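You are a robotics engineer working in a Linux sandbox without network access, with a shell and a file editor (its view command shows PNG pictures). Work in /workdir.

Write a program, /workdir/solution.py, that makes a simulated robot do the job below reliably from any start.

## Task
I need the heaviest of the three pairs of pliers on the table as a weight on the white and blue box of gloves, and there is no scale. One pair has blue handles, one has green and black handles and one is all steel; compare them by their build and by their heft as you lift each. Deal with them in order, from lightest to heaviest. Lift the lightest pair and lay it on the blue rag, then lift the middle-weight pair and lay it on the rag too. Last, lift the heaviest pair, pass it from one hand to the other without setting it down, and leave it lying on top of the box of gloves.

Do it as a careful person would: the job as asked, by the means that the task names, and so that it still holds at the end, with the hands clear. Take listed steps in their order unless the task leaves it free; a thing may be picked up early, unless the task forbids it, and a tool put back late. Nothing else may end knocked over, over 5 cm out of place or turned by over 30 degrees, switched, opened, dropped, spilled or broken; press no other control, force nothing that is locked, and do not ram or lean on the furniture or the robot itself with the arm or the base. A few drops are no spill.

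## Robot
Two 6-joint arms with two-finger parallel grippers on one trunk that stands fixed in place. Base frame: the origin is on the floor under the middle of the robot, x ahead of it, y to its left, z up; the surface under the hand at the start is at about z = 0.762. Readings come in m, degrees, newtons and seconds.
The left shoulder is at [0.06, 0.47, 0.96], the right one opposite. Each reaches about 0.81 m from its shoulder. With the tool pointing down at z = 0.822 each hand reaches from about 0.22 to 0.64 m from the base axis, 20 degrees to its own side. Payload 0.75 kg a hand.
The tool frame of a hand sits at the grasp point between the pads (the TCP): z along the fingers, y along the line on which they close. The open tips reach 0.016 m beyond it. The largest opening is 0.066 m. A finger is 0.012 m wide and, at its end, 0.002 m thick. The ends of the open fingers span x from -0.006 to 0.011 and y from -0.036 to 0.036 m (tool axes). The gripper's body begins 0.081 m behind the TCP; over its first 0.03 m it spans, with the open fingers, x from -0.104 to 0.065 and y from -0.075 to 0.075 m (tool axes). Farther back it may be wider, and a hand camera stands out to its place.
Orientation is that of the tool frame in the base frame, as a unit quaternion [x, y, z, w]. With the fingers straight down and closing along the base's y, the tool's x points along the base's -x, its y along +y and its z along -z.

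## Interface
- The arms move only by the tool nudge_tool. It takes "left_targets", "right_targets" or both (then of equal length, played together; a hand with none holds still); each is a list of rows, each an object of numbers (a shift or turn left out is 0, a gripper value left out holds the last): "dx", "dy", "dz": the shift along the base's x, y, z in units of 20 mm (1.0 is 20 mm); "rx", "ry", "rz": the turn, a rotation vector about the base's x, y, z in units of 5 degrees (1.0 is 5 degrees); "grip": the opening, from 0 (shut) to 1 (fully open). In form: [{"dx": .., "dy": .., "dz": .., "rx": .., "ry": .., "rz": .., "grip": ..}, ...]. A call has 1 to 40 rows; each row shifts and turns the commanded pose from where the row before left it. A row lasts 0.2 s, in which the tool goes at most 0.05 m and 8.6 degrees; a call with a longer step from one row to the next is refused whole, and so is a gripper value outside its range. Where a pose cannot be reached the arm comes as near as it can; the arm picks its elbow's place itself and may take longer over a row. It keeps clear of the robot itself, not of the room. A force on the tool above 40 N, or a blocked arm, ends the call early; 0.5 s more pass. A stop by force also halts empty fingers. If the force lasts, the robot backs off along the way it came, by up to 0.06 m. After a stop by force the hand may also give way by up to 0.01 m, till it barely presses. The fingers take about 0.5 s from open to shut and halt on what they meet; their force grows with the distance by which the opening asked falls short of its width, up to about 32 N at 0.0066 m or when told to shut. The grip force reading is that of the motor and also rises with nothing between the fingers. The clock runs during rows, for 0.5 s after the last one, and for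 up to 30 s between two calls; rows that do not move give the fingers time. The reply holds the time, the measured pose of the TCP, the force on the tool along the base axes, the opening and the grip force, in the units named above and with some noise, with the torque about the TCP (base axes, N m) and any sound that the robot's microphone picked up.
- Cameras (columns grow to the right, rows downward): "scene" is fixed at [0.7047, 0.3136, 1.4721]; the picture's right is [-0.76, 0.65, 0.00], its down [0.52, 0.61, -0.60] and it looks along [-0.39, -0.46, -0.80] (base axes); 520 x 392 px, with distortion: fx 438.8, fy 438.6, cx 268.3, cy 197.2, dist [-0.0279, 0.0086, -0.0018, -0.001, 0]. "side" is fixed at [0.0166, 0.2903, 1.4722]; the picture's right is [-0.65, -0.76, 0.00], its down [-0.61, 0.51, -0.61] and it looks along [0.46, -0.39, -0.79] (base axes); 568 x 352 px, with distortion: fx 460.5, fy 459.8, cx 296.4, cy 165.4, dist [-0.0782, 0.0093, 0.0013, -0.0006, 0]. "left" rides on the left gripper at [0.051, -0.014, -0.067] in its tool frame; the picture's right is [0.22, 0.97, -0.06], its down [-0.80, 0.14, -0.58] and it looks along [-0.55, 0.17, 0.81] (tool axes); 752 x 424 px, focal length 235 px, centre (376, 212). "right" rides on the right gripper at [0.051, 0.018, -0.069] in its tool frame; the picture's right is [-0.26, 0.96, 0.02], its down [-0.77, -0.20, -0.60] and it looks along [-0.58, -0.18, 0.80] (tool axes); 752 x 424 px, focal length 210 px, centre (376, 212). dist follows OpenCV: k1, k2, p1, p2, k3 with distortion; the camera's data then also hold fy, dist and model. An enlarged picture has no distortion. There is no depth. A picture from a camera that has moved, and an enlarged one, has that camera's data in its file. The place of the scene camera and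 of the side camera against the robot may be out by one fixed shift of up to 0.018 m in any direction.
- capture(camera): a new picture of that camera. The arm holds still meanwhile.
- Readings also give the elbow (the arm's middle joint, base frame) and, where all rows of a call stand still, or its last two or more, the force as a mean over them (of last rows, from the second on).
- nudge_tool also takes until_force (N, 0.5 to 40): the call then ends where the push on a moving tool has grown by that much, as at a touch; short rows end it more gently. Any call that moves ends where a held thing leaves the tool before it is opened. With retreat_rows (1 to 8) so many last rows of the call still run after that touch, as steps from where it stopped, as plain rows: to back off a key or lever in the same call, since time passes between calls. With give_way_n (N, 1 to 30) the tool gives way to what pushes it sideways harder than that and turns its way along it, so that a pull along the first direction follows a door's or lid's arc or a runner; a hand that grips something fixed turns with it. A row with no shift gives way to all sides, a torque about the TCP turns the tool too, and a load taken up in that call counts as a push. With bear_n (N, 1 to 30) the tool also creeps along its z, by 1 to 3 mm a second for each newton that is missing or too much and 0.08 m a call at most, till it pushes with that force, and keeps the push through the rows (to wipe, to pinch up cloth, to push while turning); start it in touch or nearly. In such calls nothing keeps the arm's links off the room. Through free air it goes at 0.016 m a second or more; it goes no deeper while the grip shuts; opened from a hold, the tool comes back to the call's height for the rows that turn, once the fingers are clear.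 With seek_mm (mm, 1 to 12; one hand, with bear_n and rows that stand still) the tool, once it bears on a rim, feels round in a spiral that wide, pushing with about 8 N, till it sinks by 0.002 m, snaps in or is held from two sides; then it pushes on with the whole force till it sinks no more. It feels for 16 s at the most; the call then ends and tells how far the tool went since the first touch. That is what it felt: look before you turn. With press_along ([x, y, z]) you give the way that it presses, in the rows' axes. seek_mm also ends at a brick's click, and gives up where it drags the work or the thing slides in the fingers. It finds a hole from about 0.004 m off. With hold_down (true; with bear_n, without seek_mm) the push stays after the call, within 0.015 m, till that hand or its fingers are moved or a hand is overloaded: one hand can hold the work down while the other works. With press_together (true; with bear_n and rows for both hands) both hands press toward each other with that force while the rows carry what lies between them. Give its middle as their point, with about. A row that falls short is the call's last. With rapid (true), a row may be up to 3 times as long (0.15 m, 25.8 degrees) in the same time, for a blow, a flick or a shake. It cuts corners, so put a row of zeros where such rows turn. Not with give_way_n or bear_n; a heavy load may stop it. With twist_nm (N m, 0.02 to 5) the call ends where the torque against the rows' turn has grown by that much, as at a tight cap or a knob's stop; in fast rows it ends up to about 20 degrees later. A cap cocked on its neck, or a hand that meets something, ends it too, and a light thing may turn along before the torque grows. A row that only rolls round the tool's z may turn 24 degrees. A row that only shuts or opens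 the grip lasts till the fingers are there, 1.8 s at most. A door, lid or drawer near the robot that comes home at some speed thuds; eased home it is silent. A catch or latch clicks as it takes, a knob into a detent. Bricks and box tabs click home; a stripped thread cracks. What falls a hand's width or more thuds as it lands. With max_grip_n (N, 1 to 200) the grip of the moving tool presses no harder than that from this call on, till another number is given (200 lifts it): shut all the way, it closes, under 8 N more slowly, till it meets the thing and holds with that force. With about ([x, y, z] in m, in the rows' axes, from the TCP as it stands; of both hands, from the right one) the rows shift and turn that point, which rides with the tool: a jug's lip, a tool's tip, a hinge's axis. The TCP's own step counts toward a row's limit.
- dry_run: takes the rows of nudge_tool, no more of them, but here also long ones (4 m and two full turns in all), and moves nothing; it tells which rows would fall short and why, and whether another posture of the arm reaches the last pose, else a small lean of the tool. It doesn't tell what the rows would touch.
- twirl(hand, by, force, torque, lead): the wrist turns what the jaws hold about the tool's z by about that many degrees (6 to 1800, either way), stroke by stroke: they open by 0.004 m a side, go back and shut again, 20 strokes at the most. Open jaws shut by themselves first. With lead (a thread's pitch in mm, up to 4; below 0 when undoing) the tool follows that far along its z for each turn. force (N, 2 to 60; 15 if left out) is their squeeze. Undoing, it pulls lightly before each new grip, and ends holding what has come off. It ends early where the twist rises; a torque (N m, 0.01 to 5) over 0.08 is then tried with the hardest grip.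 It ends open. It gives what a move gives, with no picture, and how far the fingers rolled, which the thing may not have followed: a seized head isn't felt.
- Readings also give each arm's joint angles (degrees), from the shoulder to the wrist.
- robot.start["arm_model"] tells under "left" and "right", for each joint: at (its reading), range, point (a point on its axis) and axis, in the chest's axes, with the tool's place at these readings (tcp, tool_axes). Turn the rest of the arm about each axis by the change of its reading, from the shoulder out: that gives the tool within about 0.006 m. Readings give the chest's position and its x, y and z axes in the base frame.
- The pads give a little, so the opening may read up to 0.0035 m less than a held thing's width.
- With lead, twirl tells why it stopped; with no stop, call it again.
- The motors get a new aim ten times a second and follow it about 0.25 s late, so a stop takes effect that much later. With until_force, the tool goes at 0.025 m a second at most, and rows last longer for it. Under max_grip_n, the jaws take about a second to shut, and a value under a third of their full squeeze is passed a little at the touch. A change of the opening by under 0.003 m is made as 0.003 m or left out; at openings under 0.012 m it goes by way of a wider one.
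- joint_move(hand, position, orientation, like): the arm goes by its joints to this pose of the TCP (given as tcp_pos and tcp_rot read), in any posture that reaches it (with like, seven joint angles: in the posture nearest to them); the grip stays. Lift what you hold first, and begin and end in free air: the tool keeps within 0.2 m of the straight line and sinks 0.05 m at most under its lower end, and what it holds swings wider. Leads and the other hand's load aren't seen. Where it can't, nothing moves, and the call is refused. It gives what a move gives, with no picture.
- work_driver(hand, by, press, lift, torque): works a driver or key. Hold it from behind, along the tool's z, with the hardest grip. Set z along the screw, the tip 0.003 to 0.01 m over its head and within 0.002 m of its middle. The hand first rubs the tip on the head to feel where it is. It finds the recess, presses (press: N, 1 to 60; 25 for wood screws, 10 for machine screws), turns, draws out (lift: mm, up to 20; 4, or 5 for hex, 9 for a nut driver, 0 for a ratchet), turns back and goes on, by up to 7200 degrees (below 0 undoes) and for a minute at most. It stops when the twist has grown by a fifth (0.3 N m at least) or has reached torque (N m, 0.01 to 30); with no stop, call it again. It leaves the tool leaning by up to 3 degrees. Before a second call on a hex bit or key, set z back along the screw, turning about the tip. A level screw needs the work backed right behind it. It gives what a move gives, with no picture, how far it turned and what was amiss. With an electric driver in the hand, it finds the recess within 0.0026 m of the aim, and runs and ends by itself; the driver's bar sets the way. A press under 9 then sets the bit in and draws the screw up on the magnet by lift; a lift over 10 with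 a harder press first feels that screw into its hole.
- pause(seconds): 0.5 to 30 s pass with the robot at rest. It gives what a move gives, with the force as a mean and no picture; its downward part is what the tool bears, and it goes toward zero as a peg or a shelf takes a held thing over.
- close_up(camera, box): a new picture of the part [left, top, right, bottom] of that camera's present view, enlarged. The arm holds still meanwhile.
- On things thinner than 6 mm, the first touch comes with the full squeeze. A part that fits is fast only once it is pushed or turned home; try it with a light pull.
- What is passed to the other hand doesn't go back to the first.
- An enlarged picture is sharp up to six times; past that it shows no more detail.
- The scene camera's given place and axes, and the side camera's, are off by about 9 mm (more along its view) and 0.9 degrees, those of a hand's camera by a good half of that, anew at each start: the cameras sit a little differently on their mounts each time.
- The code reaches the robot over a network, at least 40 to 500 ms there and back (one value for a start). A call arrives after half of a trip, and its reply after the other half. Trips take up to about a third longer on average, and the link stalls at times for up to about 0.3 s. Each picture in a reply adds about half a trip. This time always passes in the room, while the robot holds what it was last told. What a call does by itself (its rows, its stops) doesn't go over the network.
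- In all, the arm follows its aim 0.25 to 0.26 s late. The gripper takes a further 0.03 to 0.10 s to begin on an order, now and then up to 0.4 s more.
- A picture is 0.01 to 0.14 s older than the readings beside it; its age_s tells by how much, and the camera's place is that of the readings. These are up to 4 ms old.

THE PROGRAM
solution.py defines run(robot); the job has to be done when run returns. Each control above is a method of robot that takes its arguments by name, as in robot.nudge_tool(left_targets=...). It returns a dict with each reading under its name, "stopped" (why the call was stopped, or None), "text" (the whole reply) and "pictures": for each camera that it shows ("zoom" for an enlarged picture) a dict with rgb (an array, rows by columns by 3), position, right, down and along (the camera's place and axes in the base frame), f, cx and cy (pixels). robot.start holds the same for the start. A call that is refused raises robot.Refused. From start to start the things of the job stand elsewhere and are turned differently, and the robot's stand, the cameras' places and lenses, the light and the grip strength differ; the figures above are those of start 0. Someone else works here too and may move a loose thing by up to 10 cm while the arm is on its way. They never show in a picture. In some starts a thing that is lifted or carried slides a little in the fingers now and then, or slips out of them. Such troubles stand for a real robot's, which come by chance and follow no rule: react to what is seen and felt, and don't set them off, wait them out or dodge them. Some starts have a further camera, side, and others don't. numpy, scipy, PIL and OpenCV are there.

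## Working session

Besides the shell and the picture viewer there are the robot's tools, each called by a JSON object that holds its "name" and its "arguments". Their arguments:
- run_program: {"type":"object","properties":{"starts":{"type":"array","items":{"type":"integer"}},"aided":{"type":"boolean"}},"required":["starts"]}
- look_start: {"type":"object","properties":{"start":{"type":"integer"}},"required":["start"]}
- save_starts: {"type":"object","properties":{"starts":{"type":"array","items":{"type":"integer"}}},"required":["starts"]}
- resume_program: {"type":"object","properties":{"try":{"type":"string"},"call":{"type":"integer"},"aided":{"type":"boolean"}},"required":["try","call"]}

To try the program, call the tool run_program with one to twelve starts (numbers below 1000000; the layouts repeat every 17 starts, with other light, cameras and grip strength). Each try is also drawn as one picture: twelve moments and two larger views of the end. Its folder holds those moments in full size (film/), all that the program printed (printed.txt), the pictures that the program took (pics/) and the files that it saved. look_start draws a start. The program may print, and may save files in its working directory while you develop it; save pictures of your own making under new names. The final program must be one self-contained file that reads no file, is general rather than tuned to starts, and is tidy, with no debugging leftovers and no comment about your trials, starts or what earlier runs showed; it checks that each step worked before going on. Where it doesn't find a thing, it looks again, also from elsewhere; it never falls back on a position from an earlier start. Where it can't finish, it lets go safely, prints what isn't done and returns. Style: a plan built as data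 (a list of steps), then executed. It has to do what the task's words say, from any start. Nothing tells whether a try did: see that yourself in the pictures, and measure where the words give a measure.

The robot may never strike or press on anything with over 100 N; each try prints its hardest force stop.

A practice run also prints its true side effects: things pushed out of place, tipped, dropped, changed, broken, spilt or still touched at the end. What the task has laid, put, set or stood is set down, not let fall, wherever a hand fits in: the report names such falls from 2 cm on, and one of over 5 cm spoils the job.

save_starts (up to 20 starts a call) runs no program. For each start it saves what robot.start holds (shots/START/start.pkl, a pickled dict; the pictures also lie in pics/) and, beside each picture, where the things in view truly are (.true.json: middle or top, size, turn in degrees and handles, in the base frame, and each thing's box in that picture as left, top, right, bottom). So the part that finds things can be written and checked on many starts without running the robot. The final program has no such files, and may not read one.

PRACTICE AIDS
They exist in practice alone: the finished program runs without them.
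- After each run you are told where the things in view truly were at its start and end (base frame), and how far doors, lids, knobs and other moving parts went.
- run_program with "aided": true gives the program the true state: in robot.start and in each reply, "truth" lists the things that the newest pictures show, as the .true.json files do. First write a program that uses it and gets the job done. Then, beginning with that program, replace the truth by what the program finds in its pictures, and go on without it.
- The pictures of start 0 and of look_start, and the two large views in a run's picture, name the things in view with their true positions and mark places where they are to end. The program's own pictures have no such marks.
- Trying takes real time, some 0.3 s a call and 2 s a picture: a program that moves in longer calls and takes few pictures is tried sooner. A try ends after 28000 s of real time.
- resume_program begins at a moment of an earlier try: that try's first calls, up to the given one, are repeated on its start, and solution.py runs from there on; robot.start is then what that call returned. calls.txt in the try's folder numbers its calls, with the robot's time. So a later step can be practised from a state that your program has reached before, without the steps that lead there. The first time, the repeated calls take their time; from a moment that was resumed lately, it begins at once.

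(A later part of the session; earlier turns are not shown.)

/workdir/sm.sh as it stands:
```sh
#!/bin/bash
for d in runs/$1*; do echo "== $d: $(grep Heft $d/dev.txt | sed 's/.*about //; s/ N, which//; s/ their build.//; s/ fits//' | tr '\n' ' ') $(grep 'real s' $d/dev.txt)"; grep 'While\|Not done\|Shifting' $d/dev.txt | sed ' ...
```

```bash
cd /workdir && cat src/p4_world.py src/p5_choice.py
```

```text
# ---------------------------------------------------------------- room to move

@dataclass
class Solid:
    """An upright block with rounded corners; without length and width, a cylinder."""
    pose: np.ndarray
    half: tuple = (0.0, 0.0)
    radius: float = 0.0
    bottom: float = -1.0
    top: float = 0.0

    def gap(self, balls):
        local = carry(inverse(self.pose), balls[..., :3])
        beside = length(np.maximum(abs(local[..., :2]) - self.half, 0)) - self.radius
        beyond = np.maximum(local[..., 2] - self.top, self.bottom - local[..., 2])
        inside = np.minimum(np.maximum(beside, beyond), 0)
        return (np.hypot(np.maximum(beside, 0), np.maximum(beyond, 0)) + inside - balls[..., 3]).min(-1)


HALF_SIDES = {BOX: np.array([107.5, 61]) * MM, RAG: np.array([79, 79]) * MM}
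TRUNK = Solid(shift(), half=(0.17, 0.62), top=0.85)


@dataclass
class Bystander:
    """A tall thing to stay clear of: rings (height and radius in mm) that show in its colour, and its bulk."""
    colour: str
    rings: list
    solids: list


SPRAY_BOTTLE = Bystander(
    "orange", [(8, 24), (80, 26), (110, 21), (130, 14), (148, 12), (170, 15)],
    [Solid(shift(), radius=0.041, top=0.095), Solid(shift(), radius=0.031, top=0.12),
     Solid(shift(), radius=0.02, top=0.19), Solid(shift(), radius=0.046, bottom=0.156, top=0.226),
     Solid(shift(), radius=0.06, bottom=0.2, top=0.226)])
JAR = Bystander("yellow", [(100, 20), (100, 38), (89, 38)], [Solid(shift(), radius=0.041, top=0.103)])


def gap_between(balls, others):
    """The least gap between each stack of balls and the other balls."""
    apart = length(balls[..., :, None, :3] - others[..., None, :, :3])
    return (apart - balls[..., :, None, 3] - others[..., None, :, 3]).min((-1, -2))


@dataclass
class World:
    """What is known of the table and of the things on it. "missing" tells where to look for a thing
    that has to be found anew; "homes" are places where pliers lay at first."""
    table: float
    things: dict = field(default_factory=dict)
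    missing: dict = field(default_factory=dict)
    homes: list = field(default_factory=list)
    bystanders: list = field(default_factory=list)
    tried_grips: list = field(default_factory=list)
    refuted: list = field(default_factory=list)

    def note(self, name, sighting):
        self.things[name] = sighting
        self.missing.pop(name, None)
        print('   note', name, sighting.pose[:3, 3], round(heading(sighting.pose) / DEG), 'size %.3f hinge %.0f m %.2f sh %.2f' % (sighting.size, sighting.hinge / DEG, sighting.match, sighting.shown))  # DEV

    def doubt(self, *names):
        self.missing.update({name: self.things[name].middle for name in names if name in self.things})

    def refute(self, name):
        """Notes that a sighting of a thing led nowhere, so that it is believed less the next time."""
        self.refuted.append((name, self.things[name]))
        self.doubt(name)

    def times_refuted(self, name, seen):
        return sum(name == other and seen.lies_like(wrong) for other, wrong in self.refuted)

    def credit(self, name, seen):
        """How far a sighting of a missing thing is to be believed, on the scale of its match."""
        as_before = name in self.things and seen.lies_like(self.things[name])
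        strayed = ramp(length(seen.middle - self.missing[name]), 0.15, 0.3) if self.homes else 0
        taken = name in PLIERS and self.room_among_pliers(seen.balls_in_place(), name) < -4 * MM
        return (seen.match * ramp(seen.shown, 0.2, 0.8) + 0.3 * as_before
                - 0.3 * np.sqrt(self.times_refuted(name, seen)) - 0.12 * strayed - 0.12 * taken)

    def inside(self, support, points):
        """How far points are inside the outline of the rag or of the box."""
        under = self.things[support]
        local = (points - under.pose[:3, 3]) @ under.pose[:3, :2]
        return (HALF_SIDES[support] * under.size - abs(local)).min(-1)

    def shows_on_box(self, view, seen):
        sight = view.eye - seen.middle
        return self.inside(BOX, seen.middle + sight * (self.things[BOX].middle[2] - seen.middle[2]) / sight[2]) > 0

    def sightings(self, name, view, centre):
        """Batches of possible sightings of a thing: where it was, on the box, on the table around the centre."""
        if name in self.things:
            yield [refine(self.things[name], [view], slide=8 * MM, rounds=16)]
        may_be_on_box = name in PLIERS and bool(self.homes)
        if may_be_on_box:
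            for batch in sightings_on_plane(name, [view], self.things[BOX].middle, 0.13):
                yield [seen for seen in batch if self.shows_on_box(view, seen)]
        for batch in sightings_on_plane(name, [view], centre, 0.25):
            yield [seen for seen in batch if not (may_be_on_box and self.shows_on_box(view, seen))]

    def find(self, name, view, centre):
        """The credit and the sighting of what looks most like a missing thing in a view."""
        best = 0, None
        for batch in self.sightings(name, view, centre):
            best = max([best, *((self.credit(name, seen), seen) for seen in batch)], key=itemgetter(0))
            if best[0] > CLEAR_MATCH:
                break
        print('   find', name, round(best[0], 2), best[1] and best[1].middle)  # DEV
        return best

    def find_bystanders(self, views, centre):
        """Places the spray bottle and the jar, if they stand anywhere near the centre."""
        x, y = np.array(list(product(*2 * [np.arange(-0.45, 0.45, 0.006)]))).T
        feet = shift(centre[0] + x, centre[1] + y, self.table)[np.hypot(x, y) < 0.45]
        self.bystanders = []
        for kind in (SPRAY_BOTTLE, JAR):
            marks = np.concatenate([level_with(z, circle(0, 0, radius)[:-1:3]) for z, radius in kind.rings])
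            found, seen = 0, 0.5
            for view in views:
                pixels = view.project(carry(feet, marks * MM))
                found += sample(view.map(kind.colour), *pixels).mean(1)
                seen += sample(view.clear, *pixels).mean(1)
            score = found / seen
            if score.max() > 0.3:
                foot = feet[score > 0.95 * score.max()].mean(0)
                self.bystanders += [replace(solid, pose=foot) for solid in kind.solids]
                print('   bystander', kind.colour, round(score.max(), 2), foot[:2, 3])  # DEV

    def room(self, balls, mind_box=True):
        """The least gap between each stack of balls and anything tall."""
        solids = [TRUNK, *self.bystanders]
        if mind_box and BOX in self.things:
            box = self.things[BOX]
            solids.append(Solid(box.pose, HALF_SIDES[BOX] * box.size, top=box.thickness))
        return np.min([solid.gap(balls) for solid in solids], 0)

    def height(self, balls):
        return (balls[..., 2] - balls[..., 3]).min(-1) - self.table

    def room_among_pliers(self, balls, but):
        others = [self.things[name].balls_in_place() for name in PLIERS if name != but and name in self.things]
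        return gap_between(balls, np.concatenate(others)) if others else np.ones(balls.shape[:-2])

    def room_beside_rag(self, balls, poses):
        """The gap between the rag's edge and each stack of balls, where its pose is off the rag."""
        rag = self.things[RAG]
        cloth = Solid(rag.pose, HALF_SIDES[RAG] * rag.size, top=2 * rag.thickness)
        return np.where(self.inside(RAG, poses[:, :3, 3]) > 0, np.inf, cloth.gap(balls))

    def rests_on(self, name, support):
        """Whether the pliers lie well inside the top of the rag or of the box."""
        middle = self.things[name].middle
        print('   rests', name, self.inside(support, middle), middle[2] - self.things[support].middle[2])  # DEV
        return self.inside(support, middle) > 0.022 and abs(middle[2] - self.things[support].middle[2]) < 0.035


class BareTable:
    """A map of the table's free top around the rag: what most views show as an unbroken pale surface."""
    CELL, REACH = 0.003, 0.42

    def __init__(self, views, rag_pose):
        marks = np.arange(-self.REACH, self.REACH, self.CELL)
        self.corner = rag_pose[:2, 3] - self.REACH
        self.points = np.dstack([*np.meshgrid(marks, marks), np.zeros(2 * marks.shape)]) + rag_pose[:3, 3]
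        beyond_rag = (abs(carry(inverse(rag_pose), self.points)[..., :2]) - HALF_SIDES[RAG]).max(-1)
        votes = np.zeros(beyond_rag.shape)
        for view in views:
            pixels = view.project(self.points)
            top, shown = blur(sample(blur(view.image, 1), *pixels), 0.7), sample(view.clear, *pixels) > 0.99
            plain = shown & (top.min(2) > 0.55) & (np.hypot(*np.gradient(top, axis=(0, 1))).max(2) < 0.022)
            labels = ndimage.label(ndimage.binary_opening(plain, iterations=2))[0]
            beside_rag = labels[(abs(beyond_rag - 0.02) < 0.006) & (labels > 0)]
            votes += np.isin(labels, beside_rag) - 0.45 * shown
        self.margins = ndimage.distance_transform_edt(np.pad(votes[1:-1, 1:-1] > 0, 1)).astype(np.float32) * self.CELL

    def places(self):
        return self.points[::5, ::5, :2][self.margins[::5, ::5] > 0.03]

    def margin(self, balls):
        cells = (balls[..., :2] - self.corner) / self.CELL
        return (ndimage.map_coordinates(self.margins, cells.T[::-1], order=1).T - balls[..., 3]).min(-1)


def shortfall(value, wanted, least):
    """A cost that is 0 from the wanted value up, 1 at the least, and prohibitive below that."""
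    return np.where(value < least, np.inf, ramp(value, wanted, least) ** 2)


def travel(start, goal):
    return (abs(goal - start) * (1, 1, 1, 0.5, 0.5, 0.4)).sum(-1)


def route(arm, goal, world, other, floor=0.05):
    """Poses that take an arm and its load to the goal, clear of the things and the other arm."""
    start, end = arm.angles_for(arm.pose), arm.angles_for(goal)
    obstacle = other.balls(other.pose, other.opening)
    if other.load:
        obstacle = np.r_[obstacle, placed(other.pose, other.load.balls_in_place())]

    def spare(angles):
        poses = arm.pose_for(angles)
        balls = arm.balls(poses, arm.opening)
        if arm.load:
            balls = np.concatenate([balls, placed(poses, arm.load.balls_in_place())], -2)
        return np.stack([world.room(balls) - 0.035, gap_between(balls, obstacle) - 0.04,
                         world.height(balls) - floor], -1)

    def leg(a, b):
        return np.linspace(a, b, int(travel(a, b) / (4 * DEG)) + 2)[1:]

    random = np.random.default_rng(0)
    needed = np.minimum(0, spare(np.array([start, end]))) - 3 * MM
    best = None
    for attempt in range(150):
        corners = [start, end]
        if attempt:
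            poses = arm.pose_for(start + np.outer(random.uniform((0, 0.6), (0.4, 1)), end - start))
            scale = 0.02 + 0.0015 * attempt
            poses[:, :3, 3] += scale * ((-0.3, 0, 0.7) + random.normal(0, 0.4, 3) + random.normal(0, 0.25, (2, 3)))
            if arm.leeway(poses).min() < 0:
                continue
            corners[1:1] = arm.angles_for(poses)
        angles = np.concatenate(list(map(leg, corners, corners[1:])))
        near = ramp(np.array([travel(start, angles), travel(end, angles)]), 0.6, 0.1)[..., None]
        worst = (spare(angles) - (needed[:, None] * near).min(0)).min()
        if best is None or worst > best[0]:
            best = worst, angles
        if worst >= 0:
            break
    if best[0] < -0.015:
        raise Trouble(f"no free way for the {arm.side} arm")
    return arm.pose_for(best[1])


def viewpoint(arm, window, spot, radius, heights, world, avoid=()):
    """A pose from which the hand's camera sees a patch of the table as squarely as it can."""
    steps = np.array([-0.45, -0.35, -0.26, -0.18, -0.11, -0.05, 0, 0.05, 0.11, 0.18, 0.26, 0.35, 0.45])
    x, y, z, way, lean = np.array(list(product(
        steps[steps < 0.12], steps, heights, np.arange(-150, 151, 30) * DEG, np.array([-12, 0, 14, 28]) * DEG))).T
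    poses = shift(spot[0] + x, spot[1] + y, world.table + z) @ turn("z", way) @ turn("y", -lean) @ DOWN
    poses = poses[(arm.leeway(poses) > 8 * DEG) & (poses[:, 0, 3] > 0.24)]
    marks = np.r_[level_with(spot[2], circle(*spot[:2], radius)[:-1:2]), [spot] * 3]
    shown = sample(window.clear, *window.project(carry(inverse(poses), marks))).mean(1)
    sight = (poses @ arm.mount)[:, :3, 3] - spot
    cost = (6 * (1 - shown) + 1.5 * np.arccos(unit(sight)[:, 2]) ** 2 + 3 * length(sight)
            + 0.3 * travel(arm.angles_for(arm.pose), arm.angles_for(poses)) + 0.6 * arm.stretch(poses))
    for place in avoid:
        cost += 5 * ramp(length(poses[:, :3, 3] - place), 0.12, 0.04)
    best = np.argsort(cost)[:600]
    cost = cost[best] + shortfall(world.room(arm.balls(poses[best], FULL_OPENING)), 0.07, 0.04)
    return (poses[best[cost.argmin()]], cost.min()) if len(best) else (None, np.inf)


# ---------------------------------------------------------------- how to take and where to lay

HOVER = 0.08
LEANS = np.array([0, -12, 12, -22, 22, -30, 30, -37, 37, 43]) * DEG


@dataclass
class Grip:
    """A way to hold pliers, in their frame: the hand's pose as it closes, and once they sit square in it."""
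    entry: np.ndarray
    pose: np.ndarray
    width: float
    opening: float
    half: int
    cost: float


def grips(thing, world, spares=(24, 10), cants=(0, -10, 10, -18, 18), deeper=0.0):
    """Ways to take the pliers from above. A lean along the handle or a cant across it gives reach and room."""
    found, balls = [], thing.balls()
    for hold, flip, lean, cant in product(thing.shape.holds, (0, np.pi), LEANS, np.array(cants) * DEG):
        width = hold.width * thing.size
        if width * abs(np.sin(cant)) > 0.36 * thing.thickness:
            continue
        middle = (turn("z", hold.half * thing.hinge / 2)
                  @ shift(hold.x * thing.size, hold.y * thing.size, thing.thickness / 2) @ turn("z", hold.way + flip))
        depth = (thing.thickness / 2 - 5.5 * MM * abs(np.sin(lean)) + deeper) / np.cos(lean)
        for spare in spares:
            opening = width + spare * MM + (hold.half == 0) * hold.x * thing.hinge
            lost_depth = opening / 2 * abs(np.sin(cant))
            hand = turn("y", -lean) @ DOWN @ shift(z=depth - lost_depth / np.cos(lean))
            entry = middle @ turn("x", cant) @ hand
            cost = hold.cost + ((lean / DEG + 8) / 35) ** 2 + lost_depth / (3 * MM) + (max(spares) - spare) / 18
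            for tried in world.tried_grips:
                cost += 3 * ramp(length(entry[:3, 3] - tried[:3, 3]), 0.02, 0)
            if hold.half:
                fingers = placed(entry, hand_balls(opening)[:2 * len(FINGER_BALLS)])
                cost += shortfall(gap_between(fingers, balls[thing.shape.ball_halves != hold.half]), 0.005, 0)
            if cost < np.inf and opening <= FULL_OPENING:
                found.append(Grip(entry, middle @ hand, width, opening, hold.half, cost))
    return found


def strain(arm, poses, openings, world, name):
    """The cost of coming down to each pose to take or leave the named pliers."""
    cost = 2 * shortfall(np.minimum(arm.leeway(poses), arm.leeway(poses @ shift(z=-HOVER))), 22 * DEG, 1 * DEG)
    fit = np.isfinite(cost)
    poses, farther = poses[fit], poses[fit]
    farther[:, :2, 3] += 0.02 * unit(poses[:, :2, 3] - arm.linkage.shoulder[:2])
    balls = arm.balls(poses, np.broadcast_to(openings, cost.shape)[fit])
    fingers, body = np.split(balls, [2 * len(FINGER_BALLS)], 1)
    floor = poses[:, 2, 3].min(initial=np.inf) - world.table
    cost[fit] += (2 * ramp(arm.leeway(farther), 0, -15 * DEG)
                  + 2 * shortfall(world.room(balls, mind_box=floor < 0.04), 0.04, 0.008)
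                  + shortfall(world.room(arm.balls(poses @ shift(z=-HOVER), FULL_OPENING)), 0.045, 0.012)
                  + shortfall(world.height(body) - floor, 0.03, 0.006)
                  + 4 * shortfall(world.room_among_pliers(fingers, name), 0.008, -0.005)
                  + 7 * ramp(world.room_beside_rag(fingers, poses), 0.012, -0.002) ** 2)
    return cost


def cheapest(costs, count):
    """The indices of the lowest costs, without prohibitive ones."""
    return np.argsort(costs)[:min(np.isfinite(costs).sum(), count)]


def layings(thing, places):
    """Poses on a plane with the middle of the pliers at each of the places, turned every way."""
    x, y, way = np.reshape([(*place, way * DEG) for place in places for way in range(0, 360, 12)], (-1, 3)).T
    return shift(x, y) @ turn("z", way) @ shift(*-thing.own_middle()[:2])


def spots_on(support, world, name, thing):
    """Poses in which the pliers could lie on the rag or on the box, and their costs."""
    under = world.things[support]
    spread = (30, 30) if support == RAG else (54, 15)
    poses = layings(thing, product(*(np.linspace(-reach, reach, 7) * MM for reach in spread)))
    balls = placed(poses, thing.balls())
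    margin = (HALF_SIDES[support] * under.size - abs(balls[..., :2]) - balls[..., 3:]).min((1, 2))
    if support == RAG:
        room_for_another = (length(balls[..., :2]) - balls[..., 3]).min(1)
        cost = 3 * shortfall(margin, 0.026, 0) + ramp(room_for_another, 0.014, 0)
    else:
        off_centre = carry(poses, thing.own_middle()[None])[:, 0, :2] / (0.07, 0.02)
        cost = 1.5 * shortfall(margin, 0.012, -0.03) + length(off_centre) ** 2
    top = under.pose @ shift(z=under.thickness)
    cost += 3 * shortfall(world.room_among_pliers(placed(top, balls), name), 0.025, 0.002)
    best = cheapest(cost, 600)
    return top @ poses[best], cost[best]


def spots_on_table(bare, next_arms, world, name, thing):
    """Poses in which the pliers could lie on the bare table, for one of next_arms to take; and their costs."""
    poses = shift(z=world.table) @ layings(thing, bare.places())
    balls = placed(poses, thing.balls())
    cost = 2 * shortfall(bare.margin(balls), 0.025, 0.003) + shortfall(world.room(balls), 0.05, 0.02)
    nearest = np.min([length(poses[:, :2, 3] - arm.linkage.shoulder[:2]) for arm in next_arms], 0)
    best = cheapest(cost + 15 * np.maximum(nearest, 0.55), 1200)
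    poses, cost = poses[best], cost[best]
    cost += np.min([grip.cost + strain(arm, poses @ grip.entry, grip.opening, world, name)
                    for arm in next_arms for grip in grips(thing, world, cants=(0,))], 0, initial=np.inf)
    return poses[cost < np.inf], cost[cost < np.inf]


def best_spot(arm, grip_pose, width, spots, world, name):
    """The cost and the pose of the hand for the spot that suits an arm and a grip best."""
    poses, cost = spots
    cost = cost + strain(arm, poses @ grip_pose, width + 12 * MM, world, name)
    return (cost.min(), poses[cost.argmin()] @ grip_pose) if np.isfinite(cost).any() else (np.inf, None)


def takes(arms, world, name):
    """The ways in which the arms can lift the pliers, as (cost, arm, grip), the cheapest first."""
    thing = world.things[name]
    options = grips(thing, world)
    poses = thing.pose @ np.reshape([grip.entry for grip in options], (-1, 4, 4))
    found = []
    for arm in arms:
        costs = strain(arm, poses, [grip.opening for grip in options], world, name)
        found += [(cost + grip.cost, arm, grip) for cost, grip in zip(costs, options) if cost < np.inf]
    return sorted(found, key=itemgetter(0))


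def choose_take(arms, world, name, spots):
    """The arm and grip that lift the pliers and lay them at one of the spots with the least strain; or None."""
    least, best = np.inf, None
    for cost, arm, grip in takes(arms, world, name):
        if cost + spots[1].min(initial=np.inf) >= least:
            break
        cost += best_spot(arm, grip.pose, grip.width, spots, world, name)[0]
        if cost < least:
            least, best = cost, (arm, grip)
    print('   take', name, round(least, 2), best and (best[0].side, describe(best[1])))  # DEV
    return best


def meeting(giver, load, taker, grip, world):
    """The cost and the giver's pose for the best place where the taker can get a grip on the giver's load:
    low, over free table within reach of both, with the jaws down so that the loose half falls open."""
    handle_angles = {-grip.half: 35 * DEG + load.hinge, grip.half: 35 * DEG}
    load = load.hinged(0.0, grip.half)
    facing = load.from_behind().pose @ grip.pose
    homes = np.array([home[:2] for home in world.homes])

    def costs_and_poses(guesses):
        x, y, z, way, pitch, roll = guesses.T
        pliers = shift(x, y, world.table + z) @ turn("z", way) @ turn("y", pitch) @ turn("z", roll)
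        poses = pliers @ shift(*-load.own_middle()) @ inverse(load.pose)
        away = np.min([length(guesses[:, :2] - home) for home in (*homes, homes.mean(0))], 0)
        cost = 4 * z + 5 * away + 3 * length(guesses[:, :2] - homes.mean(0))
        for half, weight in ((-grip.half, 4), (grip.half, 1)):
            opening_pull = pliers[:, 2, :2] @ (np.sin(handle_angles[half]), -np.cos(handle_angles[half]) * half)
            cost += weight * np.maximum(0, 0.45 - opening_pull)
        for arm, pose in ((giver, poses), (taker, poses @ facing)):
            cost += 8 * np.maximum(0, length(guesses[:, :2] - arm.linkage.shoulder[:2]) - 0.62) + 4 * arm.stretch(pose)
            for stand in (pose, pose @ shift(z=-HOVER)):
                balls = arm.balls(stand, FULL_OPENING)
                room = np.minimum(world.room(balls), world.height(balls) - 0.02)
                cost += 4 * np.maximum(0, 1 - arm.leeway(stand) / (30 * DEG)) ** 2
                cost += 4 * np.maximum(0, 1 - room / 0.07) ** 2
        return cost, poses

    random = np.random.default_rng(0)
    towards_giver = np.pi / 2 * np.sign(giver.linkage.shoulder[1])
    doubt = np.array([0.06, 0.1, 0.05, 0.4, 0.4, 0.7])
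    guesses = random.normal((*homes.mean(0), 0.22, towards_giver, np.pi / 2, np.pi), doubt, (400, 6))
    for scale in (0.6, 0.4, 0.3, 0.2, 0.1):
        best = guesses[np.argsort(costs_and_poses(guesses)[0])[:10]]
        guesses = np.r_[best, random.normal(np.repeat(best, 12, 0), scale * doubt)]
    cost, poses = costs_and_poses(guesses)
    return (cost.min() if cost.min() < 9 else np.inf), poses[cost.argmin()]


def second_grips(taker, thing, world, name, support):
    """The grips from behind with which the taker can lay the pliers, as (cost, grip), the cheapest first."""
    thing = thing.from_behind()
    spots = spots_on(support, world, name, thing)
    found = [(grip.cost + best_spot(taker, grip.pose, grip.width, spots, world, name)[0], grip)
             for grip in grips(thing, world, spares=(20,), cants=(0,), deeper=4 * MM) if grip.cost < 3]
    return sorted((option for option in found if option[0] < np.inf), key=itemgetter(0))


def partners(load, hold, options):
    """Those of the second grips that take the free half of a load and stay clear of the holding hand.
    Seen from behind, the free half has the same sign as the held one."""
    options = [(cost, grip) for cost, grip in options if grip.half == hold.half]
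    poses = load.from_behind().pose @ np.reshape([grip.pose for _, grip in options], (-1, 4, 4))
    apart = gap_between(placed(poses, hand_balls([grip.opening for _, grip in options])), hand_balls(hold.width))
    found = [(cost + 2 * shortfall(gap, 0.018, 0.007), grip) for (cost, grip), gap in zip(options, apart)]
    return sorted((option for option in found if option[0] < np.inf), key=itemgetter(0))


def choose_meeting(giver, taker, world, name, support):
    """The giver's pose and the taker's grip for the best handover of the giver's load; or None."""
    opened = giver.load.hinged(0.0, giver.hold.half)
    least, best = np.inf, None
    for cost, grip in partners(opened, giver.hold, second_grips(taker, opened, world, name, support))[:16]:
        more, pose = meeting(giver, giver.load, taker, grip, world)
        if cost + more < least:
            least, best = cost + more, (pose, grip)
    print('   meeting', round(least, 2), best and (best[0][:3, 3], best[0][:3, 2], describe(best[1])))  # DEV
    return best


def choose_take_to_pass(arms, world, name, support):
    """The arm and grip that lift the pliers so that the other arm can take and lay them, or None;
    and the arms whose partner can reach the support."""
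    thing = replace(world.things[name], hinge=0.0)
    pairs, givers = [], []
    for giver, taker in (arms, arms[::-1]):
        seconds = second_grips(taker, thing, world, name, support)
        if seconds:
            givers.append(giver)
            for cost, _, first in takes([giver], world, name)[:80]:
                load = replace(thing, pose=inverse(first.pose))
                pairs += [(cost + 1.3 * more, giver, first, load, taker, second)
                          for more, second in partners(load, first, seconds)[:3]]
    least, best = np.inf, None
    for number, (cost, giver, first, load, taker, second) in enumerate(sorted(pairs, key=itemgetter(0))):
        if number > (30 if best else 120):
            break
        cost += meeting(giver, load, taker, second, world)[0]
        if cost < least:
            least, best = cost, (giver, first)
    print('   take', name, round(least, 2), best and (best[0].side, describe(best[1])))  # DEV
    return best, givers
```

```bash
cd /workdir && ./sm.sh 015; grep DROP runs/015*/dev.txt
```

```text
== runs/015_start73: 1.6 1.5 3.2  [234] real s 605 cpu 54
== runs/015_start74: 0.7 1.0 4.4  [307] real s 805 cpu 79
[126] lay the middle-weight pliers on the rag: the pliers slipped out of the left hand.
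[246] lay the heaviest pliers on the box of gloves: the pliers slipped out of the right hand.
== runs/015_start76: 0.8 0.2  [648] real s 2359 cpu 626
[126] lay the middle-weight pliers on the rag: the pliers slipped out of the left hand.
[197] lay the middle-weight pliers on the rag: found no green-and-black pliers.
[269] lay the middle-weight pliers on the rag: found no green-and-black pliers.
[344] lay the middle-weight pliers on the rag: found no green-and-black pliers.
[415] lay the middle-weight pliers on the rag: found no green-and-black pliers.
[491] lay the middle-weight pliers on the rag: found no green-and-black pliers.
[561] lay the middle-weight pliers on the rag: found no green-and-black pliers.
[639] lay the middle-weight pliers on the rag: found no green-and-black pliers.
[648] Not done: lay the middle-weight pliers on the rag; lift the heaviest pliers; pass the heaviest pliers to the other hand; lay the heaviest pliers on the box of glove
== runs/015_start77: 1.5 0.7 3.2  [776] real s 2925 cpu 868
[23] find the things: the blue rag did not show in enough views.
[82] lay the lightest pliers on the rag: the pliers slipped out of the left hand.
[255] lay the heaviest pliers on the box of gloves: the pliers slipped out of the right hand.
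[333] lay the heaviest pliers on the box of gloves: found no all-steel pliers.
[404] lay the heaviest pliers on the box of gloves: found no all-steel pliers.
[477] lay the heaviest pliers on the box of gloves: found no all-steel pliers.
[550] lay the heaviest pliers on the box of gloves: found no all-steel pliers.
[623] lay the heaviest pliers on the box of gloves: found no all-steel pliers.
[694] lay the heaviest pliers on the box of gloves: found no all-steel pliers.
[767] lay the heaviest pliers on the box of gloves: found no all-steel pliers.
[776] Not done: lay the heaviest pliers on the box of gloves; take the hands clear and check the result.
== runs/015_start79: 0.7 2.7 3.5  [328] real s 855 cpu 95
[126] lay the middle-weight pliers on the rag: the pliers slipped out of the left hand.
[246] lay the heaviest pliers on the box of gloves: the pliers slipped out of the right hand.
[279] lay the heaviest pliers on the box of gloves: the box of gloves did not show in the expected place.
[287] lay the heaviest pliers on the box of gloves: the box of gloves did not show in the expected place.
[298] lay the heaviest pliers on the box of gloves: the box of gloves did not show in the expected place.
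== runs/015_start82: 1.2 0.9 3.9  [775] real s 3367 cpu 913
[64] lay the lightest pliers on the rag: the pliers slipped out of the left hand.
[240] lay the heaviest pliers on the box of gloves: the pliers slipped out of the right hand.
[314] lay the heaviest pliers on the box of gloves: found no all-steel pliers.
[390] lay the heaviest pliers on the box of gloves: found no all-steel pliers.
[464] lay the heaviest pliers on the box of gloves: found no all-steel pliers.
[539] lay the heaviest pliers on the box of gloves: found no all-steel pliers.
[613] lay the heaviest pliers on the box of gloves: found no all-steel pliers.
[683] lay the heaviest pliers on the box of gloves: found no all-steel pliers.
[766] lay the heaviest pliers on the box of gloves: the all-steel pliers did not show in the expected place.
[775] Not done: lay the heaviest pliers on the box of gloves; take the hands clear and check the result.
runs/015_start73/dev.txt:[178]    DROP all-steel pliers left [0.2863 0.0289 0.9824]
runs/015_start74/dev.txt:[123]    DROP green-and-black pliers left [0.4743 0.1896 0.8582]
runs/015_start74/dev.txt:[243]    DROP all-steel pliers right [ 0.4604 -0.0804  0.9201]
runs/015_start76/dev.txt:[123]    DROP green-and-black pliers left [0.3701 0.1854 0.8612]
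runs/015_start77/dev.txt:[79]    DROP blue-handled pliers left [0.4018 0.1027 0.8352]
runs/015_start77/dev.txt:[252]    DROP all-steel pliers right [ 0.4051 -0.0495  0.8946]
runs/015_start79/dev.txt:[123]    DROP green-and-black pliers left [0.4163 0.1513 0.8441]
runs/015_start79/dev.txt:[243]    DROP all-steel pliers right [ 0.4051 -0.0945  0.9055]
runs/015_start82/dev.txt:[61]    DROP blue-handled pliers left [0.4439 0.1308 0.8488]
runs/015_start82/dev.txt:[237]    DROP all-steel pliers right [ 0.3154 -0.0224  0.9065]
```

```bash
cd /workdir && cat src/p2_vision.py
```

```text
# ---------------------------------------------------------------- seeing

GOOD_MATCH, CLEAR_MATCH = 0.66, 0.95


def blur(image, sigma):
    return cv2.GaussianBlur(image, (0, 0), sigma)


def sample(image, u, v):
    return cv2.remap(image, u.astype(np.float32), v.astype(np.float32), cv2.INTER_LINEAR)


def edge_field(image):
    """Edge strength against the surroundings, as a vector at twice the edge's angle."""
    soft = blur(np.sqrt(image + 0.03), 0.7)
    gx, gy = cv2.Scharr(soft, -1, 1, 0) / 32, cv2.Scharr(soft, -1, 0, 1) / 32
    xx, yy, xy = (gx * gx).mean(2), (gy * gy).mean(2), (gx * gy).mean(2)
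    scale = np.sqrt((xx + yy + 1e-8) * (blur(xx + yy, 2.0) + 0.012 ** 2))
    return np.dstack([(yy - xx) / scale, -2 * xy / scale])


def colour_map(image, colour):
    """How much each pixel has the colour, 0 to 1, in a picture where the table is (1, 1, 1)."""
    r, g, b = np.moveaxis(blur(image, 0.8), -1, 0)
    blueness = (b - r) / (b + r + 0.15)
    cyan = (g - r) / np.maximum(b - r, 0.03)
    yellow = (g - b) / np.maximum(r - b, 0.03)
    recipes = {
        "dark": lambda: ramp((r + g + b) / 3, 0.6, 0.35),
        "blue": lambda: ramp(blueness, 0.04, 0.16),
        "navy": lambda: ramp(blueness, 0.1, 0.22) * ramp(cyan, 0.48, 0.3),
        "teal": lambda: ramp(blueness, 0.03, 0.1) * ramp(cyan, 0.25, 0.42) * ramp(r, 0.8, 0.65),
        "green": lambda: ramp((g - np.maximum(r, b)) / (g + 0.15), 0.05, 0.16),
        "orange": lambda: ramp(-blueness, 0.25, 0.4) * ramp(yellow, 0.74, 0.66) * ramp(yellow, 0.1, 0.2),
        "yellow": lambda: ramp(-blueness, 0.12, 0.22) * ramp(yellow, 0.55, 0.68) * ramp(yellow, 1.3, 1.1),
    }
    return recipes[colour]().astype(np.float32)


class View:
    """A picture with its camera: x of the pose is the picture's right, y its down."""

    def __init__(self, picture, pose=None):
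        self.lens = np.array([[picture["f"], 0, picture["cx"] - 0.5],
                              [0, picture.get("fy", picture["f"]), picture["cy"] - 0.5], [0, 0, 1]])
        self.pose = camera_pose(picture) if pose is None else pose
        rgb = np.asarray(picture["rgb"], np.float32)
        self.clear = np.ones(rgb.shape[:2], np.float32)
        if picture.get("dist") is not None:
            rgb = cv2.undistort(rgb, self.lens, np.asarray(picture["dist"], float))
        pixels = rgb[::4, ::4].reshape(-1, 3)
        palest = np.argsort(pixels.min(1))[int(0.85 * len(pixels)):int(0.97 * len(pixels))]
        self.image = rgb / np.maximum(pixels[palest].mean(0), 1)
        self.maps = {}

    @property
    def eye(self):
        return self.pose[:3, 3]

    def project(self, points):
        """Pixel columns and rows of points; those behind the camera land far outside."""
        seen = (points - self.eye) @ (self.pose[:3, :3] @ self.lens.T)
        depth = np.maximum(seen[..., 2], 1e-4)
        return np.where(seen[..., 2] > 1e-4, seen[..., 0] / depth, -1e4), seen[..., 1] / depth

    def rays(self, pixels):
        return np.c_[pixels, np.ones(len(pixels))] @ inverse(self.lens).T @ self.pose[:3, :3].T

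    def hide_hull(self, corners):
        """Marks what a convex body close to the camera covers."""
        local = carry(inverse(self.pose), corners)
        local[:, 2] = np.maximum(local[:, 2], 3 * MM)
        pixels = ((local / local[:, 2:]) @ self.lens.T)[:, :2]
        hull = cv2.convexHull(pixels.astype(np.int32))
        cv2.fillConvexPoly(self.clear, hull, 0)
        cv2.polylines(self.clear, [hull], True, 0, 8)

    def hide_balls(self, balls):
        depths = (balls[:, :3] - self.eye) @ self.pose[:3, 2]
        for u, v, radius, depth in zip(*self.project(balls[:, :3]), balls[:, 3], depths):
            if depth > 2 * radius:
                cv2.circle(self.clear, (int(u), int(v)), int(1.3 * radius * self.lens[0, 0] / depth) + 4, 0, -1)

    def map(self, cue, smear=0):
        """The edge field or a colour's map, blurred by so many pixels."""
        if (cue, smear) not in self.maps:
            if smear:
                found = blur(self.map(cue), smear) * (np.hypot(1, smear / 2) ** 0.7 if cue == "edge" else 1)
            elif cue == "edge":
                found = edge_field(self.image) * self.clear[..., None]
            else:
                found = colour_map(self.image, cue) * self.clear
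            self.maps[cue, smear] = found.astype(np.float32)
        return self.maps[cue, smear]


def camera_pose(picture):
    pose = np.eye(4)
    pose[:3] = np.c_[picture["right"], picture["down"], picture["along"], picture["position"]]
    return pose


class FixedCamera:
    """A camera that overlooks the table; its given place is corrected by a thing that a hand has seen."""

    def __init__(self, robot, name):
        self.robot, self.name = robot, name
        self.correction = shift()
        self.first = View(robot.start["pictures"][name])

    def whole_view(self):
        picture = self.robot.capture(camera=self.name)["pictures"][self.name]
        return View(picture, self.correction @ camera_pose(picture))

    def view_of(self, centre, radius):
        """An enlarged view of a patch of the table, or None if it lies outside the picture."""
        rim = carry(inverse(self.correction), level_with(centre[2], circle(*centre[:2], radius)))
        pixels = np.clip(np.transpose(self.first.project(rim)), 0, self.first.clear.shape[::-1]).astype(int)
        if np.ptp(pixels, axis=0).min() < 50:
            return None
        box = [*pixels.min(0).tolist(), *pixels.max(0).tolist()]
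        picture = self.robot.close_up(camera=self.name, box=box)["pictures"]["zoom"]
        return View(picture, self.correction @ camera_pose(picture))

    def align(self, name, known):
        view = self.view_of(known.middle, 0.18)
        seen = view and find_on_plane(name, [view], known.pose[:3, 3], 0.08)
        if seen:
            eye = known.middle + (view.eye - seen.middle) * np.sqrt(known.size / seen.size)
            self.correction = shift(*(eye - view.eye)) @ self.correction
        print('   align', self.name, self.correction[:3, 3] / MM)  # DEV
        return bool(seen)


def base_cue(cue):
    return "edge" if cue == "foot" else cue.removeprefix("no ")


def swung(points, halves, hinge):
    """Points of pliers whose handles have moved apart by the angle hinge (or by each of many)."""
    flat = (points[:, 0] + 1j * points[:, 1]) * np.exp(0.5j * np.multiply.outer(hinge, halves))
    return np.stack([flat.real, flat.imag, np.broadcast_to(points[:, 2], flat.shape)], -1)


@dataclass
class Sighting:
    """Where a thing is, how well its drawing matches there and how much of it showed."""
    shape: Shape
    pose: np.ndarray
    size: float = 1.0
    hinge: float = 0.0
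    match: float = 0.0
    shown: float = 0.0

    def balls(self):
        """The balls that fill it, in its own frame."""
        balls = self.shape.balls
        return np.c_[swung(balls, self.shape.ball_halves, self.hinge), balls[:, 3]] * self.size

    def balls_in_place(self):
        return placed(self.pose, self.balls())

    def own_middle(self):
        """The middle of its bulk, in its own frame."""
        balls = self.balls()
        if not len(balls):
            return UP * self.shape.level * self.size
        return np.average(balls[:, :3], 0, balls[:, 3] ** 3)

    @property
    def middle(self):
        return carry(self.pose, self.own_middle()[None])[0]

    @property
    def thickness(self):
        return self.shape.thickness * self.size

    def moved(self, by):
        return replace(self, pose=by @ self.pose)

    def hinged(self, hinge, still_half):
        """The same pliers after one half has swung to this hinge angle."""
        return replace(self, hinge=hinge, pose=self.pose @ turn("z", still_half * (self.hinge - hinge) / 2))

    def laid_flat(self, z):
        place = shift(*self.middle[:2], z) @ turn("z", heading(self.pose))
        return replace(self, pose=place @ shift(*-self.own_middle()[:2]))

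    def lies_like(self, other):
        """Whether it lies as another sighting of it does, but for the errors of the cameras."""
        turned = abs(heading(inverse(self.pose) @ other.pose)) + abs(self.hinge - other.hinge)
        return (length((self.middle - other.middle)[:2]) < 0.025 and turned < 14 * DEG
                and np.allclose(self.shape.balls, other.shape.balls))

    def from_behind(self):
        """The same pliers, described by the drawing of their other face."""
        return replace(self, shape=faces_of(self.shape)[-1],
                       pose=self.pose @ shift(z=self.thickness) @ turn("x", np.pi))


def placed(pose, balls):
    centres = carry(pose, balls[..., :3])
    return np.concatenate([centres, np.broadcast_to(balls[..., 3:], centres.shape[:-1] + (1,))], -1)


def matches(shape, views, poses, sizes, hinges, smear=0.0):
    """How well the drawing matches the views at each pose, and the share of it that they show."""
    points = carry(poses, swung(shape.points, shape.halves, hinges) * sizes[:, None, None])
    tangents = swung(shape.tangents, shape.halves, hinges) @ np.swapaxes(poses[:, :3, :3], 1, 2)
    total, shown = np.zeros(len(poses)), np.zeros(len(poses))
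    for cue, weight in shape.weights.items():
        spots, ways = points[:, shape.cues == cue], tangents[:, shape.cues == cue]
        found, seen, most = 0, 1e-6, 0
        for view in views:
            distance = length(spots[0].mean(0) - view.eye)
            pixels = smear * view.lens[0, 0] / distance
            u, v = view.project(spots)
            values = sample(view.map(base_cue(cue), 2 ** round(np.log2(pixels)) if pixels > 0.8 else 0), u, v)
            if base_cue(cue) == "edge":
                du, dv = np.subtract(view.project(spots + ways * MM), (u, v))
                values = (values[..., 0] * (du * du - dv * dv) + values[..., 1] * 2 * du * dv)
                values /= du * du + dv * dv + 1e-9
            if cue == "foot":
                outward = np.cross(ways, poses[:, None, :3, 2])
                values *= 2 * (((view.eye - spots) * outward).sum(-1) > 0)
            share = sample(view.clear, u, v).mean(1)
            found = found + values.mean(1) / distance ** 2
            seen = seen + share / distance ** 2
            most = np.maximum(most, share)
        total += weight * found / seen * np.sqrt(np.minimum(1, most / 0.2))
        shown += most * spots.shape[1] / points.shape[1]
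    return total, shown


def refine(start, views, slide=5 * MM, spin=4 * DEG, rise=0.0, tip=0.0, grow=0.0, swing=0.0, rounds=12):
    """The best match near a sighting. The arguments tell about how far each part may be off."""
    random = np.random.default_rng(0)
    doubt = np.array([slide, slide, rise, tip, tip, spin, grow, swing])
    centre = start.own_middle()
    sight = start.pose[:3, :3].T @ (np.mean([view.eye for view in views], 0) - start.middle)
    slant = sight[:2] / sight[2] if sight[2] > 0.4 * length(sight) else np.zeros(2)

    def varied(steps):
        x, y, z, about_x, about_y, about_z, larger, wider = (steps * doubt).T
        sizes = np.exp(larger)
        poses = (start.pose @ shift(centre[0] + x + z * slant[0], centre[1] + y + z * slant[1], z)
                 @ turn("x", about_x) @ turn("y", about_y) @ turn("z", about_z)
                 @ shift(-centre[0] * sizes, -centre[1] * sizes))
        return poses, start.size * sizes, np.clip(start.hinge + wider, *start.shape.hinge)

    mean, spread = np.zeros(8), np.eye(8)
    for _ in range(rounds):
        steps = np.r_[[mean], random.multivariate_normal(mean, spread, 140)]
        smear = 0.4 * slide * np.sqrt(np.linalg.eigvalsh(spread[:2, :2])[0])
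        scores = matches(start.shape, views, *varied(steps), smear)[0] - 0.003 * (steps ** 2).sum(1)
        best = steps[np.argsort(-scores)[:18]]
        spread = 0.3 * spread + 0.7 * np.cov(best.T) + 0.3 * np.outer(best.mean(0) - mean, best.mean(0) - mean)
        mean = best.mean(0)
    result = varied(mean[None])
    return Sighting(start.shape, *(column[0] for column in (*result, *matches(start.shape, views, *result))))


def search(like, views, frame, reach, trials, count):
    """Likely places of a thing on the plane z = 0 of a frame, up to reach from its origin.
    Each trial is a way that it may point and a hinge angle."""
    shape = like.shape
    cell = (2 if len(shape.balls) else 3) * MM
    rim = int(shape.radius * like.size / cell) + 4
    side = fft.next_fast_len(2 * (int(reach / cell) + rim), True)
    marks = (np.arange(side) - side // 2) * cell
    x, y = np.meshgrid(marks, marks)
    plane = carry(frame, np.dstack([x, y, np.full_like(x, shape.level * like.size)]))
    colours = sorted({base_cue(cue) for cue in shape.weights} - {"edge"})
    layers, cover = np.zeros((side, side, 2 + len(colours)), np.float32), 1e-3
    for view in views:
        u, v = view.project(plane)
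        top = sample(view.image, u, v)
        weight = cv2.erode(sample(view.clear, u, v), np.ones((5, 5))) / length(plane - view.eye) ** 4
        layers += np.dstack([edge_field(top)] + [colour_map(top, c) for c in colours]) * weight[..., None]
        cover = cover + weight
    spectrum = fft.rfft2(blur(layers / cover[..., None].astype(np.float32), 0.9), axes=(0, 1))

    best, which = np.full((side, side), -9.0), np.zeros((side, side), int)
    for index, (way, hinge) in enumerate(trials):
        points = carry(turn("z", way), swung(shape.points, shape.halves, hinge)) * like.size
        tx, ty, _ = carry(turn("z", way), swung(shape.tangents, shape.halves, hinge)).T
        columns, rows = np.rint(points[:, :2] / cell).astype(int).T
        stamp = np.zeros_like(layers)
        for cue, weight in shape.weights.items():
            mine = shape.cues == cue
            if cue == "edge":
                values = {0: (tx * tx - ty * ty)[mine], 1: (2 * tx * ty)[mine]}
            else:
                values = {} if cue == "foot" else {2 + colours.index(base_cue(cue)): 1.0}
            for layer, value in values.items():
                np.add.at(stamp, (rows[mine], columns[mine], layer), value * weight / mine.sum())
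        score = fft.irfft2((spectrum * fft.rfft2(stamp, axes=(0, 1)).conj()).sum(2), (side, side))
        which[score > best] = index
        best = np.maximum(best, score)
    best[np.maximum(abs(x), abs(y)) > reach] = -9
    peaks = np.argwhere((best == ndimage.maximum_filter(best, 7)) & (best > -9))
    found = []
    for row, column in sorted(peaks, key=lambda peak: -best[tuple(peak)])[:count]:
        way, hinge = trials[which[row, column]]
        pose = frame @ shift(marks[column], marks[row]) @ turn("z", way)
        found.append(Sighting(shape, pose, like.size, hinge, best[row, column]))
    return found


def surest(sightings, least_shown):
    """The best of the sightings, if any is good enough to be believed."""
    print('   cands', [(round(float(s.match), 2), round(float(s.shown), 2)) for s in sightings])  # DEV
    best = max(sightings, key=lambda one: one.match * np.sqrt(one.shown), default=None)
    return best if best and best.match > GOOD_MATCH and best.shown > least_shown else None


def either_face(guess, improve):
    """The improved guess, or the same with the thing's other face up if that matches better."""
    seen = improve(guess)
    others = [improve(replace(seen, shape=face)) for face in faces_of(seen.shape)[1:] if seen.match > GOOD_MATCH]
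    return max([seen, *others], key=lambda one: one.match)


def against_background(sighting, views):
    """Pliers, with their match lowered where the drawing also fits the ground around them."""
    around = shift(*circle(0, 0, 0.03).T) @ sighting.pose
    ones = np.ones(len(around))
    ground = matches(sighting.shape, views, around, sighting.size * ones, sighting.hinge * ones)[0].mean()
    return replace(sighting, match=sighting.match - max(0, ground - 0.15))


def sightings_on_plane(name, views, centre, reach):
    """Batches of possible sightings of a thing that lies at the height of the centre and up to reach from it."""
    ways = np.arange(0, 90 if name == RAG else 360, 8 if name in PLIERS else 6) * DEG
    limits = SHAPES[name][0].hinge
    for hinges in ([0.0], limits.sum() * np.array([0.25, 0.5, 0.75, 1]))[:1 + limits.any()]:
        improve = partial(refine, views=views, grow=0.025, swing=3 * DEG * any(hinges))
        for shape in SHAPES[name]:
            guesses = search(Sighting(shape, shift()), views, shift(*centre), reach, list(product(ways, hinges)), 3)
            found = [either_face(guess, improve) for guess in guesses]
            yield [against_background(one, views) for one in found] if name in PLIERS else found


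def find_on_plane(name, views, centre, reach):
    return surest(sum(sightings_on_plane(name, views, centre, reach), []), 0.7)


def find_support(like, view):
    """The rag or the box, seen from close by; or None. Too little of it shows to tell its height,
    and that part may fit as well when slid along an edge, so the expected place is preferred."""
    def merit(seen):
        return seen.match * seen.shown ** 0.25 - 0.12 * ramp(length(seen.middle - like.middle), 0, 0.04)

    trials = [(way, 0.0) for way in np.arange(-30, 31, 5) * DEG]
    guesses = [guess for z in (-10 * MM, 0, 10 * MM)
               for guess in search(like, [view], like.pose @ shift(z=z), 0.12, trials, 2)]
    best = max((refine(guess, [view], slide=6 * MM, rise=2.5 * MM, rounds=16) for guess in (like, *guesses)), key=merit)
    return surest([best.moved(shift(z=like.middle[2] - best.middle[2]))], 0.12)


def find_near(like, view, tip=0.0):
    """Pliers within a few centimetres of where they are expected, seen from close by; or None."""
    def polished(guess):
        for share in (1, 0.4):
            guess = refine(guess, [view], slide=4 * MM * share, spin=4 * DEG * share, rise=5 * MM * share,
                           tip=tip, swing=4 * DEG)
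        return guess

    unmoved = either_face(like, polished)
    if unmoved.match > CLEAR_MATCH and unmoved.shown > 0.15:
        return unmoved
    trials = [(way, hinge) for hinge in np.unique([like.hinge, *np.linspace(*like.shape.hinge, 4)])
              for way in np.arange(-36, 37, 6) * DEG if abs(way) < 19 * DEG + abs(hinge - like.hinge) / 2]
    guesses = []
    for face in faces_of(like.shape):
        some = [guess for z in np.arange(-36, 37, 9) * MM
                for guess in search(replace(like, shape=face), [view], like.pose @ shift(z=z), 0.05, trials, 1)]
        guesses += sorted(some, key=lambda guess: -guess.match)[:3]
    best = surest([unmoved, *(either_face(guess, polished) for guess in guesses)], 0.15)
    return unmoved if best and unmoved.match > best.match - 0.04 else best


def find_in_hand(like, view, hand, held_half):
    """Pliers that may have slid, tipped or swung shut in the fingers of the hand with the camera; or None."""
    slide, tip, hinge = np.array(list(product(
        np.arange(-15, 16, 3) * MM, np.arange(-60, 61, 4) * DEG, np.linspace(*like.shape.hinge, 7)))).T
    pads = hand @ shift(z=-like.thickness / 2)
    poses = pads @ turn("y", tip) @ inverse(pads) @ like.hinged(hinge, held_half).pose
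    poses[:, :3, 3] += np.outer(slide, unit(np.cross(hand[:3, 1], like.pose[:3, 2])))
    match, shown = matches(like.shape, [view], poses, np.full(len(poses), like.size), hinge, smear=1.5 * MM)
    guesses = [like] + [replace(like, pose=poses[i], hinge=hinge[i]) for i in np.argsort(-match * np.sqrt(shown))[:4]]
    return surest([refine(guess, [view], slide=3 * MM, spin=3 * DEG, rise=3 * MM, tip=3 * DEG, swing=4 * DEG, rounds=18)
                   for guess in guesses], 0.2)


def common_spots(first, second, level):
    """Pixels in two views that show the same spots, and whether each spot is on the rag."""
    def texture(view):
        grey = blur(np.sqrt(view.image.mean(2)), 0.9)
        return np.clip(128 + 900 * (grey - blur(grey, 6)), 0, 255).astype(np.uint8)

    through_plane = np.eye(3) + np.outer(first.eye - second.eye, UP) / (level - first.eye[2])
    warp = second.lens @ second.pose[:3, :3].T @ through_plane @ first.pose[:3, :3] @ inverse(first.lens)
    size, flags = first.clear.shape[::-1], cv2.WARP_INVERSE_MAP | cv2.INTER_LINEAR
    here, there = texture(first), cv2.warpPerspective(texture(second), warp, size, flags=flags)
    both = (first.clear * cv2.warpPerspective(second.clear, warp, size, flags=flags) > 0.99).astype(np.uint8)
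    both = cv2.erode(both, np.ones((21, 21)), borderValue=0)
    cloth = cv2.erode(cloth_mask(first), np.ones((13, 13)))
    spots = [cv2.goodFeaturesToTrack(here, 150, 0.02, 6, mask=mask, blockSize=7)
             for mask in (both * cloth, both * (1 - cloth))]
    if spots[0] is None:
        return np.zeros((0, 2)), np.zeros((0, 2)), np.zeros(0, bool)
    spots = np.concatenate([some for some in spots if some is not None])
    moved, went, _ = cv2.calcOpticalFlowPyrLK(here, there, spots, None, winSize=(17, 17), maxLevel=2)
    back, came, _ = cv2.calcOpticalFlowPyrLK(there, here, moved, None, winSize=(17, 17), maxLevel=2)
    good = (went & came)[:, 0].astype(bool) & (length(back - spots)[:, 0] < 0.4)
    spots, moved = spots[good, 0], cv2.perspectiveTransform(moved, warp)[good, 0]
    return spots, moved, cloth[spots[:, 1].astype(int), spots[:, 0].astype(int)] > 0


def cloth_mask(view):
    """The largest mottled blue patch of a picture that is ringed by the white table."""
    blue = (view.map("teal", 2) > 0.5).astype(np.uint8)
    blue = cv2.morphologyEx(ndimage.binary_fill_holes(blue).astype(np.uint8), cv2.MORPH_OPEN, np.ones((9, 9)))
    labels, count = ndimage.label(blue)
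    pale = (view.image.min(2) > 0.7) & (view.clear > 0)

    def merit(label):
        patch = (labels == label).astype(np.uint8)
        ring = (cv2.dilate(patch, np.ones((25, 25))) > cv2.dilate(patch, np.ones((11, 11)))) & (view.clear > 0)
        return np.sqrt(patch.sum()) * (pale[ring].sum() / (ring.sum() + 1)) ** 3

    return (labels == max(range(1, count + 1), key=merit, default=-1)).astype(np.uint8)


def rough_rag(view, table):
    """The middle of the rag by its colour alone, or None."""
    rays = view.rays(np.argwhere(cloth_mask(view))[::7, ::-1])
    if len(rays) < 20 or rays[:, 2].max() > -0.1:
        return None
    points = view.eye + rays * (table - view.eye[2]) / rays[:, 2:]
    middle, sides, _ = cv2.minAreaRect(points[:, :2].astype(np.float32))
    return (*middle, table) if 0.06 < min(sides) and 0.11 < max(sides) < 0.26 and 0.2 < middle[0] < 0.8 else None


def true_lean(views, level):
    """From views of the rag by one hand: the turn that its readings miss, and the rag's height."""
    pairs = [(i, j, *common_spots(views[i], views[j], level))
             for i in range(len(views)) for j in range(i + 1, len(views))]
    if sum(on_rag.sum() >= 12 for *_, on_rag in pairs) < 2:
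        raise Trouble(f"the {RAG} did not show in enough views")

    def misfit(guess):
        wobble = guess[4:].reshape(-1, 6) * np.repeat([0.4 * MM, 0.1 * DEG], 3)
        turns = Rotation.from_rotvec(guess[:3] * DEG + wobble[:, 3:]).as_matrix()
        eyes = [view.eye + small[:3] for view, small in zip(views, wobble)]
        errors = []
        for i, j, here, there, on_rag in pairs:
            a, b = unit(views[i].rays(here)) @ turns[i].T, unit(views[j].rays(there)) @ turns[j].T
            spots = eyes[i] + a[on_rag] * (level + guess[3] * MM - eyes[i][2]) / a[on_rag, 2:]
            errors += [(unit(spots - eyes[j]) - b[on_rag]).ravel(),
                       (unit(np.cross(a, eyes[j] - eyes[i])) * b).sum(1)[~on_rag]]
        errors = np.concatenate(errors) * views[0].lens[0, 0] / 0.4
        return np.r_[np.sign(errors) * np.sqrt(np.log1p(errors ** 2)), guess[:3] / 4, guess[3] / 20, guess[4:]]

    best = least_squares(misfit, np.zeros(4 + 6 * len(views)), diff_step=None, max_nfev=60).x
    return best[:3] * DEG, level + best[3] * MM
```

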